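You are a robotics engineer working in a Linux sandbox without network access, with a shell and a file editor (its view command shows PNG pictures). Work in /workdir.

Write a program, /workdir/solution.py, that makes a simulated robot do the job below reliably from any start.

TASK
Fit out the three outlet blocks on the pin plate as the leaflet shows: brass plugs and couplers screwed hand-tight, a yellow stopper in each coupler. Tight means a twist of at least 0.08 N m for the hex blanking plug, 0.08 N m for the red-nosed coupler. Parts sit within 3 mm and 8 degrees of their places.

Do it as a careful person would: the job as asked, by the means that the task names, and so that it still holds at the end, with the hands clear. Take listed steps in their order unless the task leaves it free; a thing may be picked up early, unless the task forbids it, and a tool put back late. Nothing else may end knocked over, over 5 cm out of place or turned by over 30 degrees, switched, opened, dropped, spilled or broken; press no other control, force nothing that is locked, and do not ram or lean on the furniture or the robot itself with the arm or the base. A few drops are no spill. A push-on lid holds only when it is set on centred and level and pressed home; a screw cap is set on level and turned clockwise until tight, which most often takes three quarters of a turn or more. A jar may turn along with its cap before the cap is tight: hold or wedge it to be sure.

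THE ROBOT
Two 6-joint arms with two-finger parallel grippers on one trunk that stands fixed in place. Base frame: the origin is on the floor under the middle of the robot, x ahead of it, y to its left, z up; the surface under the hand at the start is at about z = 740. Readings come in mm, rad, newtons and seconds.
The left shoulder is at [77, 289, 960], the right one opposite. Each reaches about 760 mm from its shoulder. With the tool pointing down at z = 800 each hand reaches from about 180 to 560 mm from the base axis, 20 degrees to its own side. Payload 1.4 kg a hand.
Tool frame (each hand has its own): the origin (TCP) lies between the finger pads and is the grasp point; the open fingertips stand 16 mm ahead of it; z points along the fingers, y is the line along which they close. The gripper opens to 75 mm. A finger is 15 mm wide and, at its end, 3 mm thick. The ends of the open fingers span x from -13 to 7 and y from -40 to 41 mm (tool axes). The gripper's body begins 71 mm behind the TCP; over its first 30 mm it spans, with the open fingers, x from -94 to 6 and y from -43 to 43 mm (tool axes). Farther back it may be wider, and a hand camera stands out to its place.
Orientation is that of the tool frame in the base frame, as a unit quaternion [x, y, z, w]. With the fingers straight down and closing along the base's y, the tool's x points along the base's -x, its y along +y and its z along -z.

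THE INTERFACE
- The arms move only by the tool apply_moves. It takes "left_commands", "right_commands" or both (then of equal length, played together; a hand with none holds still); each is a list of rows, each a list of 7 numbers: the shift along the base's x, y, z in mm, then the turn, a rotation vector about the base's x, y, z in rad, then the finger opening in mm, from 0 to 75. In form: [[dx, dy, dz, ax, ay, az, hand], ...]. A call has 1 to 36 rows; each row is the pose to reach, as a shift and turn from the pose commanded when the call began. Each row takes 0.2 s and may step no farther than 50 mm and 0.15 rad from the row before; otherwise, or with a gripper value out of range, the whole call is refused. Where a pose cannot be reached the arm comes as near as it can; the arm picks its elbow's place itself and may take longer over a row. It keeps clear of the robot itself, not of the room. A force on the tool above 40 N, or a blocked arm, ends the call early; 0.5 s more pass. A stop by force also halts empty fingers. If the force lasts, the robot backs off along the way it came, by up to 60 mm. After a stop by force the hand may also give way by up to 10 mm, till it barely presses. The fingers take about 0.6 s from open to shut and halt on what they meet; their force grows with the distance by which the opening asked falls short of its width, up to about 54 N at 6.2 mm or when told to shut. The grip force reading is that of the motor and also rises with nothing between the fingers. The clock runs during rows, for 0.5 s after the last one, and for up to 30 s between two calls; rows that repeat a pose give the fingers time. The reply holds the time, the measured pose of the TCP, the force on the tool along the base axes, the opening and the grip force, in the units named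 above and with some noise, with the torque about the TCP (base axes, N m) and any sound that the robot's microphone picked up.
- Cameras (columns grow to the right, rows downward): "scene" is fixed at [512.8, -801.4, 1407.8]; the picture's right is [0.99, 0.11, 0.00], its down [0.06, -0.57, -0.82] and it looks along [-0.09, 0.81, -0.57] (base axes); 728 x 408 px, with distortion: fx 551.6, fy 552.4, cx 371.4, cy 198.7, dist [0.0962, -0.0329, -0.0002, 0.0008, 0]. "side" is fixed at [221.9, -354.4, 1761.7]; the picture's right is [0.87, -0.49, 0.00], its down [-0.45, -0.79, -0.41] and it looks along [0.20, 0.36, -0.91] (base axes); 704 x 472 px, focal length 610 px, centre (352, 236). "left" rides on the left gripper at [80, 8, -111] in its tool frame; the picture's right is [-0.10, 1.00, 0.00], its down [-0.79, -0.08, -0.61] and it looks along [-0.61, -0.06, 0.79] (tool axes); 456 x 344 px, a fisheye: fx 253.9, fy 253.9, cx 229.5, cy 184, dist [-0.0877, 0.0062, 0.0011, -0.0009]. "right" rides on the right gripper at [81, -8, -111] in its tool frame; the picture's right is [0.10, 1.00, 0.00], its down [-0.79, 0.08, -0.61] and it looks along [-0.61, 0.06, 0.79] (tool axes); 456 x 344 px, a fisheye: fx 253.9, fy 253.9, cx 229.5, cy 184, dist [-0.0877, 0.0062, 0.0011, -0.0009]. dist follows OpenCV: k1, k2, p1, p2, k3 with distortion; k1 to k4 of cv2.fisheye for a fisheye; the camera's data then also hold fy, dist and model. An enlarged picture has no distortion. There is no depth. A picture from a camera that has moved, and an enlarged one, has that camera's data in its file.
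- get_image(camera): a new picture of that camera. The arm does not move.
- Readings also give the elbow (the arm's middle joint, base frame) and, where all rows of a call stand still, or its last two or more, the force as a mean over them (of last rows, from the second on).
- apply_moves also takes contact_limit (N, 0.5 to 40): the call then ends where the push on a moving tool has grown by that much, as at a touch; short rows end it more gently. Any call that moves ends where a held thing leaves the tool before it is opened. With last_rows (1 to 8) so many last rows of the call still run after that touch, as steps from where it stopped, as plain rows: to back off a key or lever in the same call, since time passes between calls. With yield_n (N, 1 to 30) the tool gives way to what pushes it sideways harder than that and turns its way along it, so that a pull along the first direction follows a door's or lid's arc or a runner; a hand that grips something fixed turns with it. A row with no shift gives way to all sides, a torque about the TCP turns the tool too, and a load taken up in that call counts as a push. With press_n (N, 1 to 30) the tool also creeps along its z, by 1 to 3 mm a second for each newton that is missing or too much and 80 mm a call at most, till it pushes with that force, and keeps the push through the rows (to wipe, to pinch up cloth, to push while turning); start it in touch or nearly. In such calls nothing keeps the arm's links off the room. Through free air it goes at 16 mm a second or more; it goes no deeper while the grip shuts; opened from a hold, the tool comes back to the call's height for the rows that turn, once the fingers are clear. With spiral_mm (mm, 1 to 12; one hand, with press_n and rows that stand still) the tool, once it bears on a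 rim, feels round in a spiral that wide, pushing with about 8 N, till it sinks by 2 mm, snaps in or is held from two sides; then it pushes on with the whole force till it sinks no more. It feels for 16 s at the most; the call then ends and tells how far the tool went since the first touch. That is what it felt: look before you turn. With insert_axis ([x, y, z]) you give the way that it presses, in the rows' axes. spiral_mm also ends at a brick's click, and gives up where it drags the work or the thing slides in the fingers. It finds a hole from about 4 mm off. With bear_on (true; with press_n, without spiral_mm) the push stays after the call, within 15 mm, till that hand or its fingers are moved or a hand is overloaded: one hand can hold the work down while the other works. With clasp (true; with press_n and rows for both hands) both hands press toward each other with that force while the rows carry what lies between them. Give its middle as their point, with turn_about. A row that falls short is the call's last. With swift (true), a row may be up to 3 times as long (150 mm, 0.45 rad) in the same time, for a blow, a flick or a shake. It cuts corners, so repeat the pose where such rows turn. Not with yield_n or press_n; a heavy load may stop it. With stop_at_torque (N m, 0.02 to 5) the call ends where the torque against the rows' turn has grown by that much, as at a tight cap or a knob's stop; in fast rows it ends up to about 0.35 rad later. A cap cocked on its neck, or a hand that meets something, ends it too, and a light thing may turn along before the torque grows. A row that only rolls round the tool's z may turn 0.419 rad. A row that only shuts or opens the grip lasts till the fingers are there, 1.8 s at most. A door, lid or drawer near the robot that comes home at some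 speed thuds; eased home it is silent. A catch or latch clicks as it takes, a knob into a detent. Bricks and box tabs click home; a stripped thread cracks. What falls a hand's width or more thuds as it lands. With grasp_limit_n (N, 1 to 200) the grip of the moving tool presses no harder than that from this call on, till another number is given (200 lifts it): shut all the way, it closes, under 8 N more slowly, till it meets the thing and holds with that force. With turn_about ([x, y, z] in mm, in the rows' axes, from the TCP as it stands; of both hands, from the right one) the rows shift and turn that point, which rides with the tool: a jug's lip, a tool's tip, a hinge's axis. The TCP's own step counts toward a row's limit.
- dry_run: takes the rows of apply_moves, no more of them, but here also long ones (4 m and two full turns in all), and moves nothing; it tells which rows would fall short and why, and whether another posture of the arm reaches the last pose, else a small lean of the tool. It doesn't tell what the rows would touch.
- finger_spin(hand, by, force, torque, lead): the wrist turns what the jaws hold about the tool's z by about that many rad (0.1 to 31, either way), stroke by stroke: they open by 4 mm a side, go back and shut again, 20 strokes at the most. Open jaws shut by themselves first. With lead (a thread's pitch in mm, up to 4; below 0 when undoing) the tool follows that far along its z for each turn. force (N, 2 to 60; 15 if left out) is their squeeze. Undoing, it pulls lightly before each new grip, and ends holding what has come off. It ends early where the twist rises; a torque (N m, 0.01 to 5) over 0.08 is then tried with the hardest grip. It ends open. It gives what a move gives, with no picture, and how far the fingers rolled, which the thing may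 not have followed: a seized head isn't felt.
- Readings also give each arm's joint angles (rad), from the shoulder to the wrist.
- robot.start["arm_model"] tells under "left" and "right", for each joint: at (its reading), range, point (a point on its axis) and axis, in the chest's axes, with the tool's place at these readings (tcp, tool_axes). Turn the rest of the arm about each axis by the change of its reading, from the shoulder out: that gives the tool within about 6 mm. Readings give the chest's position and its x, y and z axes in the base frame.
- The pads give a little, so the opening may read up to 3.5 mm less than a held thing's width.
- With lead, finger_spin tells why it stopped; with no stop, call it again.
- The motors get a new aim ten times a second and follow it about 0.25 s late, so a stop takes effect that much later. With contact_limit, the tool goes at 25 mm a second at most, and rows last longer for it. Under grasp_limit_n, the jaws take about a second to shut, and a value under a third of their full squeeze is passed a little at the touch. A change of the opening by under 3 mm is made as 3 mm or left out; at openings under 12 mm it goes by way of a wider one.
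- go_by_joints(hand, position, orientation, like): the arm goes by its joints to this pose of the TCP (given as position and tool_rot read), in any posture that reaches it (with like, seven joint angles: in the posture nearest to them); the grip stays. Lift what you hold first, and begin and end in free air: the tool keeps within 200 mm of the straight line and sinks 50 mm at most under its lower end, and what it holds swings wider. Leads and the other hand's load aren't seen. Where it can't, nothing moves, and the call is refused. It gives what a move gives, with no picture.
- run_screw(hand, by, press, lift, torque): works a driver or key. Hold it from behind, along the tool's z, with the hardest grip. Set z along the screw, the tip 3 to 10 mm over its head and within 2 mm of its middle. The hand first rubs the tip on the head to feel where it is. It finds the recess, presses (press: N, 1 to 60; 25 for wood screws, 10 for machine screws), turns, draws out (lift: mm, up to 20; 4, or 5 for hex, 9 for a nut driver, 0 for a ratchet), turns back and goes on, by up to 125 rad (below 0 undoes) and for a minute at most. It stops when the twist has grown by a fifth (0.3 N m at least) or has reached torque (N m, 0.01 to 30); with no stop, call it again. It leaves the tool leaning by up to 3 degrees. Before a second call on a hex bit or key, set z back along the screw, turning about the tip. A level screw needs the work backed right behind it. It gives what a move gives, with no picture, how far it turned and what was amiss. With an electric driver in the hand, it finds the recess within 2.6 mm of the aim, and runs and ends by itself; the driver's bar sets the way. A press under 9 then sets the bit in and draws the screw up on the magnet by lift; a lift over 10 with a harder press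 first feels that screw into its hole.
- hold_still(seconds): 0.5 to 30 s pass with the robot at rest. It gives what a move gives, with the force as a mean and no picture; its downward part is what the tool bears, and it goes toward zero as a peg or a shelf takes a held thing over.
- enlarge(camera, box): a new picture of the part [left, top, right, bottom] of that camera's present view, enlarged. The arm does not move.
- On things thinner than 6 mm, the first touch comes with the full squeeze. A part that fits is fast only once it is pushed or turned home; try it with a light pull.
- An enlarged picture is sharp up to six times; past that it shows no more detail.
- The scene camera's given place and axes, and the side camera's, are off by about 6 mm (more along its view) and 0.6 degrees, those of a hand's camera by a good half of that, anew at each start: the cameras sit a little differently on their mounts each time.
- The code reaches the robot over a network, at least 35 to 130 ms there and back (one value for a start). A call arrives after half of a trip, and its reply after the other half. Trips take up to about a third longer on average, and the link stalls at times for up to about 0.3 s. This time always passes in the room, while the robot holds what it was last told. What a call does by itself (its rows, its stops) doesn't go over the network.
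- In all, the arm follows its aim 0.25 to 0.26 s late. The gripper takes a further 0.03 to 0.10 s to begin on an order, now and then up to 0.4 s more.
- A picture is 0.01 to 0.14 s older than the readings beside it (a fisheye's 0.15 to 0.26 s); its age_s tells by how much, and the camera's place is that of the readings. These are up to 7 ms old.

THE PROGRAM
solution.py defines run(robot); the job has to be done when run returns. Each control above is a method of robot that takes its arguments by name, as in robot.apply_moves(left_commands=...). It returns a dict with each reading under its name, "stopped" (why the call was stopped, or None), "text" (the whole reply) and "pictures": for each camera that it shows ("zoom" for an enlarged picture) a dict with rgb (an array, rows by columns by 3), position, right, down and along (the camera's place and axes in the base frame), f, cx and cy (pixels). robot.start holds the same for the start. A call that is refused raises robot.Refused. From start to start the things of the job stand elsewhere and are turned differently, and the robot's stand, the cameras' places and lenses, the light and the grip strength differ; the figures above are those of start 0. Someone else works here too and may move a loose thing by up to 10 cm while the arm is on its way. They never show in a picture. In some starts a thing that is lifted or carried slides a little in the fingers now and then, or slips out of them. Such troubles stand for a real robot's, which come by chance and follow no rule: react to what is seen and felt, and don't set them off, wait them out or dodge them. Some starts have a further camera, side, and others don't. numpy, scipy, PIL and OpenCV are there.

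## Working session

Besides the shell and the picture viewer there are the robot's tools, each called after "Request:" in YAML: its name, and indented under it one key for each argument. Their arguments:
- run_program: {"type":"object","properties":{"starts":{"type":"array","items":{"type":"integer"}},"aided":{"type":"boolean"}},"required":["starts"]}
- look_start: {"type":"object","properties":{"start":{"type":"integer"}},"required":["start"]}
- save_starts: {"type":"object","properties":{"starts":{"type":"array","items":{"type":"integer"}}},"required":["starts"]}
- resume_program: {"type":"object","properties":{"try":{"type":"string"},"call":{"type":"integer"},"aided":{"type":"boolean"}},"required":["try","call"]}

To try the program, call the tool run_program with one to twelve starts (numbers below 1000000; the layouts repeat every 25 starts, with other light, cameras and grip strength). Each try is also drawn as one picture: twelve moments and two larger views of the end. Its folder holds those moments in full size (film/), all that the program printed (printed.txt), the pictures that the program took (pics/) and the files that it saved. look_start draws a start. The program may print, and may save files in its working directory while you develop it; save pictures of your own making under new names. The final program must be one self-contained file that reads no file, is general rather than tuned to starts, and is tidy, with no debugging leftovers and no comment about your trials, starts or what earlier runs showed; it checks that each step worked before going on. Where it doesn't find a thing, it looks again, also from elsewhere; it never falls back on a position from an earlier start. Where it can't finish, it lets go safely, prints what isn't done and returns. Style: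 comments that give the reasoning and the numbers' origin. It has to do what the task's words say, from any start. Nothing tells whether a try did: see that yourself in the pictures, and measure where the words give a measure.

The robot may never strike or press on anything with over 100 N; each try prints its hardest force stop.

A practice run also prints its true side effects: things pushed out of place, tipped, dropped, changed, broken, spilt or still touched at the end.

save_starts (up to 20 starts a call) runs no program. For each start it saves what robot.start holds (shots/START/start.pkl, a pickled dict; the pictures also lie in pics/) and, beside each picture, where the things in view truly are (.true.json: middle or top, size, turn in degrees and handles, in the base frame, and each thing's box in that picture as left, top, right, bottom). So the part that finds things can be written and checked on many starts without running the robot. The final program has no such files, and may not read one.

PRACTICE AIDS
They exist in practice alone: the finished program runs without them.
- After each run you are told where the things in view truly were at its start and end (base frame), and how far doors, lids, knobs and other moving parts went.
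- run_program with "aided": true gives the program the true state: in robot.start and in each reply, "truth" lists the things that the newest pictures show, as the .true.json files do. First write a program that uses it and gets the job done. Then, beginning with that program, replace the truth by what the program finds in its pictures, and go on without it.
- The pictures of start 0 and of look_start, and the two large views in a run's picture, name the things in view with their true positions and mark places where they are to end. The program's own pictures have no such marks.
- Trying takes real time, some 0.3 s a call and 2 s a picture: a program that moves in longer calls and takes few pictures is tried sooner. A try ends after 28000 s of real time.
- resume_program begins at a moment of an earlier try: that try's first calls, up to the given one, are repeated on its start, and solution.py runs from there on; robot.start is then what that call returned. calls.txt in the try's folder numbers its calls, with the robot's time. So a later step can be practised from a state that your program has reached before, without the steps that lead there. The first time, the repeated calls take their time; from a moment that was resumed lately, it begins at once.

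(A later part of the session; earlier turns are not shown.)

```bash
cd /workdir && ls dev dev/src runs | head -120 && wc -l dev/src/* && cat dev/src/45_scene* dev/src/50_planning*
```

```text
dev:
a1.py
a10.py
a2.py
a3.py
a4.py
a5.py
a6.py
a7.py
a8.py
a9.py
all.py
b1.py
b2.py
b3.py
b4.py
b5.py
b6.py
b7.py
b8.py
b9.py
ba.py
build.py
c1.py
c2.py
d1.py
d2.py
d3.py
e1.py
e10.py
e11.py
e12.py
e13.py
e2.py
e3.py
e4.py
e5.py
e6.py
e7.py
e8.py
e9.py
ed.py
f1.py
final_030.py
g0.py
g1.py
g2.py
hooks.py
k.py
k2.py
k3.py
k4.py
k5.py
k6.py
kin0.py
kv.py
lathe.py
lg.sh
lib.py
m0.py
mont.py
p1.py
p2.py
p3.py
p4.py
q1.py
s1.py
s2.py
s3.py
s4.py
s5.py
src
src_026
src_028
src_old
t1.py
t2.py
tab.py
v0.py
xhelp.py
zv.py

dev/src:
10_geometry.py
20_pictures.py
30_bench.py
35_shapes.py
37_finding.py
40_arm.py
45_scene.py
50_planning.py
60_job.py

runs:
002_start1
004_start0
005_start0
006_start0
006_start8
007_start0
008_start0
009_start0
010_start0
011_start0
012_start0
013_start0
014_start0
015_start0
016_start0
017_start0
018_start0
019_start0
020_start0
021_start0
022_start25
022_start27
022_start30
022_start32
022_start35
022_start38
   164 dev/src/10_geometry.py
   228 dev/src/20_pictures.py
    82 dev/src/30_bench.py
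   140 dev/src/35_shapes.py
   139 dev/src/37_finding.py
   291 dev/src/40_arm.py
   178 dev/src/45_scene.py
   203 dev/src/50_planning.py
   560 dev/src/60_job.py
  1985 total


# ---------------------------------------------------------------- the scene and its dangers

# The robot's deck juts out over the table's edge: its front, underside and top in the base frame, and its colour.
DECK_FRONT, DECK_LOW, DECK_TOP, DECK = 162.5, 795.0, 852.0, shade([35, 33, 32])
# The leaflet on its easel: half its width, its height, and how far it leans back for each mm of that.
LEAFLET_HALF, LEAFLET_HEIGHT, LEAFLET_SLANT = 210.0, 265.0, np.tan(35 * DEG)
WORK_AREA = (-215, 215, -420, 420)  # the board and a hand's width round it


class Thing:
    def __init__(self, kind, T, likeness, fitted=False):
        self.kind, self.pose, self.likeness = kind, T, likeness
        self.fitted, self.home = fitted, False  # whether it has been put into a slot, and seen to sit right down in it
        self.may_stay = False  # whether it is known to lie well till its turn comes

    @property
    def centre(self):
        return apply(self.pose, self.kind.centre)

    def outline(self, eye):
        return moved_edges(self.pose, self.kind.outline(apply(inv(self.pose), eye)))

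    def covers(self, eye, points, margin):
        """Whether the lines of sight to points run through the box round it."""
        eye, points = apply(inv(self.pose), eye), apply(inv(self.pose), points)
        box = np.array([self.kind.hull.min(0) - margin, self.kind.hull.max(0) + margin])
        crossings = (box - eye) / (points - eye + 1e-9)[..., None, :]
        return np.maximum(crossings.min(-2).max(-1), 0) < np.minimum(crossings.max(-2).min(-1), 1)

    def overlaps(self, other):
        cores = apply(self.pose, self.kind.core)[:, None], apply(other.pose, other.kind.core)
        return distance(*cores).min() < 0.75 * (self.kind.radius + other.kind.radius)


class Scene:
    def __init__(self):
        self.things = []
        self.misses = []  # the tool's poses at picks that have failed since the last good one
        self.base = np.eye(4)  # the robot's base in the board's frame
        # Till it is seen, the leaflet is taken to stand all along the far side of the work area.
        self.leaflet, self.leaflet_half = pose(p=(WORK_AREA[1] - 15, 0, TABLE_TOP)), np.inf

    def add(self, thing):
        """Of two things in one place, the likelier one is kept."""
        rivals = [other for other in self.things if other.overlaps(thing)]
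        if all(not other.fitted and other.likeness < thing.likeness for other in rivals) or thing.fitted:
            self.things = [other for other in self.things if other.fitted or other not in rivals] + [thing]

    def loose(self, *kinds):
        return [thing for thing in self.things if thing.kind in kinds and not thing.fitted]

    def supposing(self, gone=(), added=()):
        scene = copy.copy(self)
        scene.things = [thing for thing in self.things if thing not in gone] + list(added)
        return scene

    def missing(self):
        return [kind for kind in KINDS if sum(thing.kind is kind for thing in self.things) < len(SEATS)]

    def landmarks(self, eye, stack=()):
        """The edges that tell an arm its place: those of a stack of things, else of the bench and the seated blocks."""
        parts = []
        for owner in stack or [None, *(thing for thing in self.things if thing.home and thing.kind is BLOCK)]:
            rows = owner.outline(eye) if owner else bench_edges(eye)
            for thing in self.things:
                if thing is not owner:
                    rows = rows[~thing.covers(eye, rows[:, :3], 2.5)]
            parts.append(rows[~self.behind_deck(eye, rows[:, :3])])
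        return np.concatenate(parts)

    def behind_deck(self, eyes, points):
        a, b = (np.asarray(p) @ self.base[:3, :3] - self.base[:3, 3] @ self.base[:3, :3] for p in (eyes, points))
        share = np.clip((a[..., 2] - DECK_TOP) / np.maximum(a[..., 2] - b[..., 2], 1), 0, 1)
        return a[..., 0] + share * (b[..., 0] - a[..., 0]) < DECK_FRONT + 4

    def above(self, tools, height):
        """Tool poses drawn back from the bench. They keep to the pads' plane, and veer from the deck where it is near."""
        nearness = ramp(apply(inv(self.base), tools[..., :3, 3])[..., :1], DECK_FRONT + 80, DECK_FRONT + 40)
        way, closing = height * Z + 0.8 * nearness * max(height - 12, 0) * self.base[:3, 0], tools[..., :3, 1]
        return shifted(tools, way - closing * (way * closing).sum(-1, keepdims=True))

    def find_deck(self, pictures):
        """Corrects the base's place, which the arms give to a centimetre or so, by the deck's lower edge."""
        edge = line_edges([DECK_FRONT, -340, DECK_LOW], [DECK_FRONT, 340, DECK_LOW], X, 8, GREEN - DECK)
        pictures = [picture for picture in pictures if apply(inv(self.base), picture.eye[:3, 3])[0] > DECK_FRONT + 60]
        if pictures:
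            fit = Fit(pictures, lambda _: edge, self.base, np.diag([10, 0, 0, 0, 0, DEG])[:, ::5], (30, 18, 10, 5, 3), noise=1)
            log('  deck', fit.count, fit.share, 'moved', gap(self.base, fit.pose)[0], 'base', fit.pose[:3, 3], 'yaw', np.degrees(heading(fit.pose[:3, 0])))  #D
            if fit.count > 20:
                self.base = fit.pose

    def find_leaflet(self, pictures):
        """Finds the leaflet's lower edge: paper above it, wood before it."""
        x, y, yaw = lattice(np.arange(170, 330, 4), np.arange(-200, 201, 20), np.arange(-15, 16, 1.5) * DEG).T
        feet = pose(rot(yaw[:, None] * Z), np.c_[x, y, TABLE_TOP + 0 * x])
        edge = np.linspace(-LEAFLET_HALF, LEAFLET_HALF, 21)[:, None] * Y
        scores = np.zeros(len(feet))
        for picture in pictures:
            paper = ramp(picture.shades[..., 0] - picture.shades[..., 2], 0.6, 0.4)
            above, before = (picture.project(apply(feet, edge + offset)) for offset in ([4, 0, 6], [-7, 0, 0]))
            scores += ((sample(paper, above) - sample(paper, before) - 0.3) * picture.sees(above) * picture.sees(before)).sum(1)
        log('  leaflet', scores.max(), feet[scores.argmax()][:3, 3], np.degrees(yaw[scores.argmax()]))  #D
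        if scores.max() > 8:
            self.leaflet, self.leaflet_half = feet[scores.argmax()], LEAFLET_HALF + 20


def hand_points(shut, wide):
    """Points on the hand, as its fingers move between two openings, each with the room that it needs.

    The fingertips are placed by sight and may come near; farther back, errors grow.
    """
    points = []
    for z in (16, 8, 0, -10, -21, -33, -44, -54):
        x0, x1, thick = (np.interp(-z, -FINGER[:, 0], FINGER[:, i]) for i in (1, 2, 3))
        section = np.r_[lattice(np.linspace(x0, x1, int((x1 - x0) / 15) + 2), [wide / 2 + thick], [z]),
                        lattice([x0, x1], [shut / 2], [z])]
        points += [np.c_[section * [1, side, 1], np.full(len(section), (16 - z) / 15)] for side in (-1, 1)]
    half = max(45, wide / 2 + 22)
    points += [lattice(np.linspace(-95, 7, 8), [-half, half], [-71, -101], [6]),
               lattice([-95, 7], np.linspace(-half, half, 7)[1:-1], [-71, -101], [6])]
    points += [lattice([x], [-22, 0, 22], [z], [6]) for x, z in ((102, -123), (89.5, -107), (72, -121), (85, -138))]  # camera
    points += [lattice([25, 42, 58], [-10, 10], [-115], [6]), lattice([-44], [0], [-130, -166, -240], [45])]  # bracket, wrist
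    return np.concatenate(points)


class Relief:
    """The heights of the bench and of what stands about, to rate poses of the hand by.

    Things `underfoot` count as bench, which the fingertips may all but touch.
    """

    CELL, CORNER, SHAPE = 2, np.array([-280, -560]), (380, 560)
    REACHES = np.array([0, 2, 4, 8, 12, 16, 24, 34, 50, 70, 96], np.float32)
    PLACES = np.concatenate([np.indices(SHAPE).transpose(1, 2, 0) * CELL + CORNER, np.zeros(SHAPE + (1,))], -1)
    GROUND = ground(PLACES).astype(np.float32)

    def __init__(self, scene, underfoot=()):
        self.scene = scene
        x, y, _ = apply(inv(scene.leaflet), self.PLACES).transpose(2, 0, 1)
        heights = (TABLE_TOP + np.minimum(x / LEAFLET_SLANT, LEAFLET_HEIGHT)) * (x > 0) * (np.abs(y) < scene.leaflet_half)
        # Nothing is sought beyond the work area, so things of a hand's height are taken to stand there.
        heights = np.maximum(heights, (TABLE_TOP + 120) * (np.abs(self.PLACES[..., 1]) > WORK_AREA[3] + 60)).astype(np.float32)
        floor = self.GROUND.copy()
        for thing in scene.things:
            hull, target = apply(thing.pose, thing.kind.hull), floor if thing in underfoot else heights
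            outline = cv2.convexHull(np.c_[self.cells(hull)[::-1]].astype(np.int32))
            np.maximum(target, cv2.fillConvexPoly(np.zeros_like(target), outline, hull[:, 2].max()), out=target)
        self.floor = np.max([self.spread(floor, reach) - 2 * reach for reach in (0, 2, 4)], 0)  # steps get a steep skirt
        levels = [heights]
        for growth in np.diff(self.REACHES):
            levels.append(self.spread(levels[-1], growth))
        self.levels = np.stack(levels, -1)

    def spread(self, heights, reach):
        return cv2.dilate(heights, cv2.getStructuringElement(cv2.MORPH_ELLIPSE, (2 * int(reach / self.CELL) + 1,) * 2))

    def cells(self, points):
        return tuple(np.clip((points[..., i] - self.CORNER[i]) / self.CELL + 0.5, 0, self.SHAPE[i] - 1).astype(int) for i in (0, 1))

    def room(self, points):
        """How far points are from what stands about, sideways or upwards."""
        return np.minimum(points[..., 2:].astype(np.float32) - self.levels[self.cells(points)], self.REACHES).max(-1)

    def deck_room(self, tools, body):
        x, z = ((inv(self.scene.base) @ tools)[:, ::2, :] @ np.c_[body[:, :3], np.ones(len(body))].T).transpose(1, 0, 2)
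        return (np.maximum(x - DECK_FRONT, np.maximum(z - DECK_TOP, DECK_LOW - z)) - body[:, 3]).min(1)

    def danger(self, tools, body):
        """For each tool pose: about 1 where the points of `body` have little room to spare, and 20 where they strike."""
        dangers = np.zeros(len(tools))
        for first in range(0, len(tools), 1000):
            points = apply(tools[first:first + 1000], body[:, :3])
            floor = (points[..., 2] - self.floor[self.cells(points)] - body[:, 3]).min(1)
            room = np.minimum((self.room(points) - body[:, 3]).min(1), self.deck_room(tools[first:first + 1000], body))
            dangers[first:first + 1000] = 1.5 * np.exp(np.minimum(-floor / 1.5, 20)) + 12 * np.exp(-room / 3)
        return dangers


# ---------------------------------------------------------------- planning
# The hand cannot stand a lying part up in its port in one go, and not every port is in reach of the arm that can
# pick it. So a thing may be put down and gripped anew. Costs are on the scale of `Relief.danger`.

HOVER, CLOSE = 70, 25  # the heights from which a place is looked at, on the way down to it
HOPELESS = 25
STROKE = 8  # of the 24 spins: two flats of a hexagon
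SPINS = pose(rot(round_about(24)[:, None] * Z))


class Slot:
    """Where a thing belongs: its pose there is `home`, and on its way down it first touches `depth` higher."""

    # The thread is 7.5 mm long, the stopper's stem 8; the pins stand 9 mm above the seat.
    PLACES = {BLOCK: (0 * Z, 9), PLUG: (BLOCK.PORTS[0] - 7.5 * Z, 7.5), COUPLER: (BLOCK.PORTS[1] - 7.5 * Z, 7.5),
              STOPPER: (BLOCK.PORTS[1] + (COUPLER.length - 7.5 - 8) * Z, 8)}

    def __init__(self, kind, seat):
        place, self.depth = self.PLACES[kind]
        self.kind, self.seat, self.home = kind, seat, seat @ pose(p=place)
        self.mouth = self.home[:3, 3] + self.depth * Z
        self.threaded = kind in (PLUG, COUPLER)
        self.bearers = {BLOCK: (), STOPPER: (BLOCK, COUPLER)}.get(kind, (BLOCK,))
        self.thing = None  # what has been put in
        self.driven, self.done = False, False  # whether that has been screwed or pressed home, and seen to be there

    def __str__(self):
        return f"the {self.kind.name} of the {('right', 'middle', 'left')[1 + int(np.sign(self.seat[1, 3]))]} outlet"

    def stack(self, scene):
        """The fitted things on which this one is to sit."""
        return [thing for thing in scene.things
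                if thing.fitted and thing.kind in self.bearers and abs(thing.pose[1, 3] - self.seat[1, 3]) < BLOCK.radius]


def grips(kind):
    """The poses in the tool's frame in which a thing can be held: by its sides at any lean, or by its ends."""
    leaning = tool_turn(0, round_about(72)).transpose(0, 2, 1)
    if kind is BLOCK:
        leaning = leaning[leaning[:, 2, 2] < -0.4]
        # Where there is no room beside it, it can be taken by its round inlet, at a cant too.
        by_inlet = tool_turn(np.pi, *lattice([-30, -15, 0, 10], np.arange(-33, 34, 11)).T * DEG).transpose(0, 2, 1)
        return np.r_[placed(np.r_[leaning, leaning @ rot(np.pi * Z)], kind.pinch, PINCH), placed(by_inlet, BLOCK.INLET, PINCH)]
    # Fingers that come from its underside take it 5 mm sooner, for a part on its head has its grip right on the bench.
    sideways = placed(leaning @ rot(np.pi / 2 * Z), kind.pinch, PINCH) @ pose(p=np.outer(2.5 * (1 + leaning[:, 2, 2]), Z))
    # A long part that lies by a step of the bench may leave room for the fingers only lower down.
    lower = [sideways[np.abs(leaning[:, 2, 2]) < 0.8][::2] @ pose(p=by * Z) for by in np.arange(11, kind.pinch[2] - 10, 11)]
    return np.concatenate([sideways, *lower, placed(rot(np.outer([-1, 1], np.pi / 2 * X)), kind.centre, PINCH)])


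def grip_width(kind, held):
    by_inlet = ((PINCH - held[..., :3, 3]) * held[..., :3, 0]).sum(-1) < -BLOCK.HALF[0]
    return np.select([by_inlet, np.abs(held[..., 1, 2]) > 0.7], [BLOCK.INLET_WIDTH, kind.length], kind.width)


def grip_opening(kind, held):
    """9 mm to spare on each side is twice what the hand misses its place by."""
    return np.minimum(grip_width(kind, held) + 18, OPEN)


def squared(kind, T):
    """A resting thing's pose without the noise in its tilt; for a lying part, rolled so that its y axis is level."""
    axis = T[:3, 2]
    if abs(axis[2]) > 0.99:
        return turned(T, np.cross(axis, np.sign(axis[2]) * Z), apply(T, kind.centre))
    if kind is BLOCK or abs(axis[2]) > 0.8:
        return T
    level = unit(np.cross(Z, axis))
    return pose(np.c_[np.cross(level, axis), level, axis], T[:3, 3])


def grounded(kind, R, spot):
    """The pose in which a thing with the turn R touches the bench, its centre over a spot."""
    return placed(R, kind.centre, spot - ((kind.hull - kind.centre) @ R[2]).min() * Z)


def levelled(kind, T):
    """The pose into which a thing drops when it is let go at T, on level ground."""
    centre, axis = apply(T, kind.centre), T[:3, 2]
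    to = np.sign(axis[2]) * Z if abs(axis[2]) > 0.8 else unit(axis * [1, 1, 0])
    return grounded(kind, rot(np.cross(axis, to)) @ T[:3, :3], np.r_[centre[:2], ground(centre)])


def rate(arm, relief, kind, poses, helds):
    """The costs and the tool's poses for holding a thing at each of `poses` in each of the ways `helds`."""
    tools = poses[..., None, :, :] @ inv(helds)
    costs = np.full(tools.shape[:-2], np.inf)
    for width in np.unique(grip_width(kind, helds)):
        alike = grip_width(kind, helds) == width
        open_to = np.nonzero(alike & (tools[..., 2, 2] < -0.4) & (np.abs(tools[..., 2, 1]) < 0.6))
        low = tools[open_to]
        high = relief.scene.above(low, HOVER)
        joints = np.array([arm.joints_for(low), arm.joints_for(high)])
        able = joint_room(joints).min(0) > 0
        open_to, low, high, joints = tuple(i[able] for i in open_to), low[able], high[able], joints[:, able]
        body = hand_points(width, grip_opening(kind, helds[alike][0]))
        close = relief.scene.above(low, CLOSE)
        deck = np.minimum(relief.deck_room(close, body), relief.deck_room(high, hand_points(width, OPEN)))
        unseen = sum(relief.scene.behind_deck((T @ arm.mount)[:, :3, 3], low[:, :3, 3] - 10 * relief.scene.base[:3, 0])
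                     for T in (high, close))
        # Besides danger: joints near their limits, a stretched and shaky arm, a strong lean, a cant, an unusual grip.
        costs[open_to] = (relief.danger(low, body) + 12 * np.exp(-deck / 3) + 1.5 * unseen ** 2
                          + 4.5 * np.exp(-joint_room(joints).min(0) / 0.06) + 2 * ramp(joints[..., 2].min(0), 0.9, 0.5)
                          + 0.4 * low[:, 2, 0] ** 2 + 10 * low[:, 2, 1] ** 2 + (0.3 + kind.weight) * (width != kind.width))
    return costs, tools


class Plan:
    """The cheapest ways into a slot, by either arm and over any rests on the bench."""

    REGRIP = 2.5

    def __init__(self, scene, arms, slot):
        self.arms, self.slot, self.kind = arms, slot, slot.kind
        self.grips, self.spins = grips(self.kind), SPINS[:1] if self.kind is BLOCK else SPINS
        self.strays = [thing for thing in scene.loose(self.kind) if within(thing.centre, PLATE)]  # they have to be used first
        self.relief = Relief(scene)
        self.slot_relief = Relief(scene.supposing(gone=[slot.thing, *self.strays]), underfoot=slot.stack(scene))
        postures = self.kind.postures(12)
        self.rests = np.array([grounded(self.kind, R, spot) for spot in self.spots() for R in postures[:1] + postures[-12:]])
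        axes = self.grips[:, :3, 2]
        tilts = np.arccos(np.clip(axes @ axes.T, -1, 1))
        pinches = apply(inv(self.grips), PINCH[None])[:, 0]
        alike = (distance(pinches[:, None], pinches) < 2) & (self.grips[:, None, 1, 1] * self.grips[:, 1, 1] > -0.5)
        tilting = np.where(alike & (tilts < 1.05 * self.kind.steady), (tilts / self.kind.steady) ** 2, np.inf)

        # Value iteration: `to_go` is what is left to pay for a thing at each rest, `in_hand` for one in each grip.
        taking = {arm: rate(arm, self.relief, self.kind, self.rests[:, None] @ self.spins, self.grips)[0].min(1) for arm in arms}
        leaving = {arm: (taking[arm][:, None] + tilting).min(2) + self.REGRIP for arm in arms}
        fitting = {arm: self.rate_fitting(arm, self.grips)[0].min(0) for arm in arms}
        self.to_go = np.full(len(self.rests), np.inf)
        for _ in range(5):
            self.in_hand = {arm: np.minimum(fitting[arm], (leaving[arm] + self.to_go[:, None]).min(0)) for arm in arms}
            self.to_go = np.min([(taking[arm] + self.in_hand[arm]).min(1) for arm in arms], 0)

    def spots(self):
        """Level places on the board and the rack, well away from other things and from each other."""
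        places = lattice(np.arange(-126, 127, 14), np.arange(-300, 301, 14), [0])
        places[:, 2] = ground(places)
        under = places[:, None] + np.outer([0.5, 1], (self.kind.size + 6) * ring(round_about(12))).reshape(-1, 3)
        room = np.minimum(self.relief.room(places), 70)
        good = (ground(under, -4) == places[:, 2:]).all(1) & (room >= min(self.kind.size + 20, 70)) & (places[:, 2] < PLATE_TOP)
        spots = []
        for place in places[good][np.argsort(distance(places[good, :2]) - 3 * room[good])]:
            if all(distance(place, spot) > 55 for spot in spots):
                spots.append(place)
        return spots

    def rate_fitting(self, arm, helds):
        costs, tools = rate(arm, self.slot_relief, self.kind, self.slot.home @ self.spins, helds)
        # At a lean of about 0.3 rad the camera sees both the part's foot and the place it goes to.
        costs += ((np.arctan2(-tools[..., 2, 0], -tools[..., 2, 2]) - 0.3) / 0.35) ** 4
        costs[:, grip_width(self.kind, helds) != self.kind.width] = np.inf
        if self.slot.threaded:
            costs = np.max([np.roll(costs, turn, 0) for turn in range(STROKE + 1)], 0)
        return costs, tools

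    def pick(self, scene, thing, near=None):
        """The cost, the arm, the tool's pose and the grip for taking a thing; if possible with the tool turned as `near`."""
        T, relief = squared(self.kind, thing.pose), Relief(scene.supposing(gone=[thing]))
        if self.kind is BLOCK:
            # Pads that meet it askew roll it level with themselves.
            rolls = np.arange(-3, 4) * 10 * DEG
            poses, askew = np.array([turned(T, roll * T[:3, 0], apply(T, BLOCK.pinch)) for roll in rolls]), (rolls / 0.2) ** 2
        else:
            poses, askew = T @ SPINS, (wrap(round_about(24), np.pi / 3) / 0.5) ** 2 * (self.kind is PLUG and abs(T[2, 2]) > 0.8)
        options = []
        for arm in self.arms:
            costs, tools = rate(arm, relief, self.kind, poses, self.grips)
            costs += askew[:, None] + self.in_hand[arm]
            costs += 3 * sum((np.abs(tools - miss) < [0.3, 0.3, 0.3, 30]).all((-2, -1)) for miss in scene.misses[-3:])
            change = 0 if near is None else np.minimum(distance(tools[..., :3, :3], near[:3, :3]).sum(-1) / 3, 1)
            best = np.unravel_index((costs + change).argmin(), costs.shape)
            options.append((costs[best], arm, tools[best], self.grips[best[1]]))
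        return min(options, key=lambda option: option[0])

    def retake(self):
        """The arm, the grip and the pose at which strokes begin, for a part that is in the slot already."""
        helds = self.grips[:72]
        costs = np.array([self.rate_fitting(arm, helds)[0] for arm in self.arms])
        if costs.min() > HOPELESS:
            raise Trouble(f"there is no room to grip {self.slot}")
        arm, spin, grip = np.unravel_index(costs.argmin(), costs.shape)
        return self.arms[arm], helds[grip], self.slot.home @ self.spins[spin]

    def release(self, arm, may_fit):
        """For the thing that an arm holds: the tool's pose at letting go, and whether that is in the slot."""
        tilts = np.linspace(-1, 1, 5)
        helds = np.array([turned(arm.held, tilt * self.kind.steady * Y, PINCH) for tilt in tilts])
        costs, tools = rate(arm, self.relief, self.kind, self.rests[:, None] @ self.spins, helds)
        costs += tilts ** 2 + self.REGRIP + np.minimum(self.to_go, HOPELESS)[:, None, None]
        best = np.unravel_index(costs.argmin(), costs.shape)
        centre = apply(self.rests[best[0]], self.kind.centre)
        rest = grounded(self.kind, (tools[best] @ arm.held)[:3, :3], np.r_[centre[:2], ground(centre)])
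        fit_costs, fit_tools = self.rate_fitting(arm, arm.held[None])
        log('  release cost', costs[best], 'fit', fit_costs.min())  #D
        if may_fit and fit_costs.min() < costs[best]:
            return fit_tools[fit_costs.argmin(), 0], True
        if costs[best] > 4 * HOPELESS:
            raise Trouble(f"there is no place to put the {self.kind.name} down")
        return rest @ inv(arm.held), False
```

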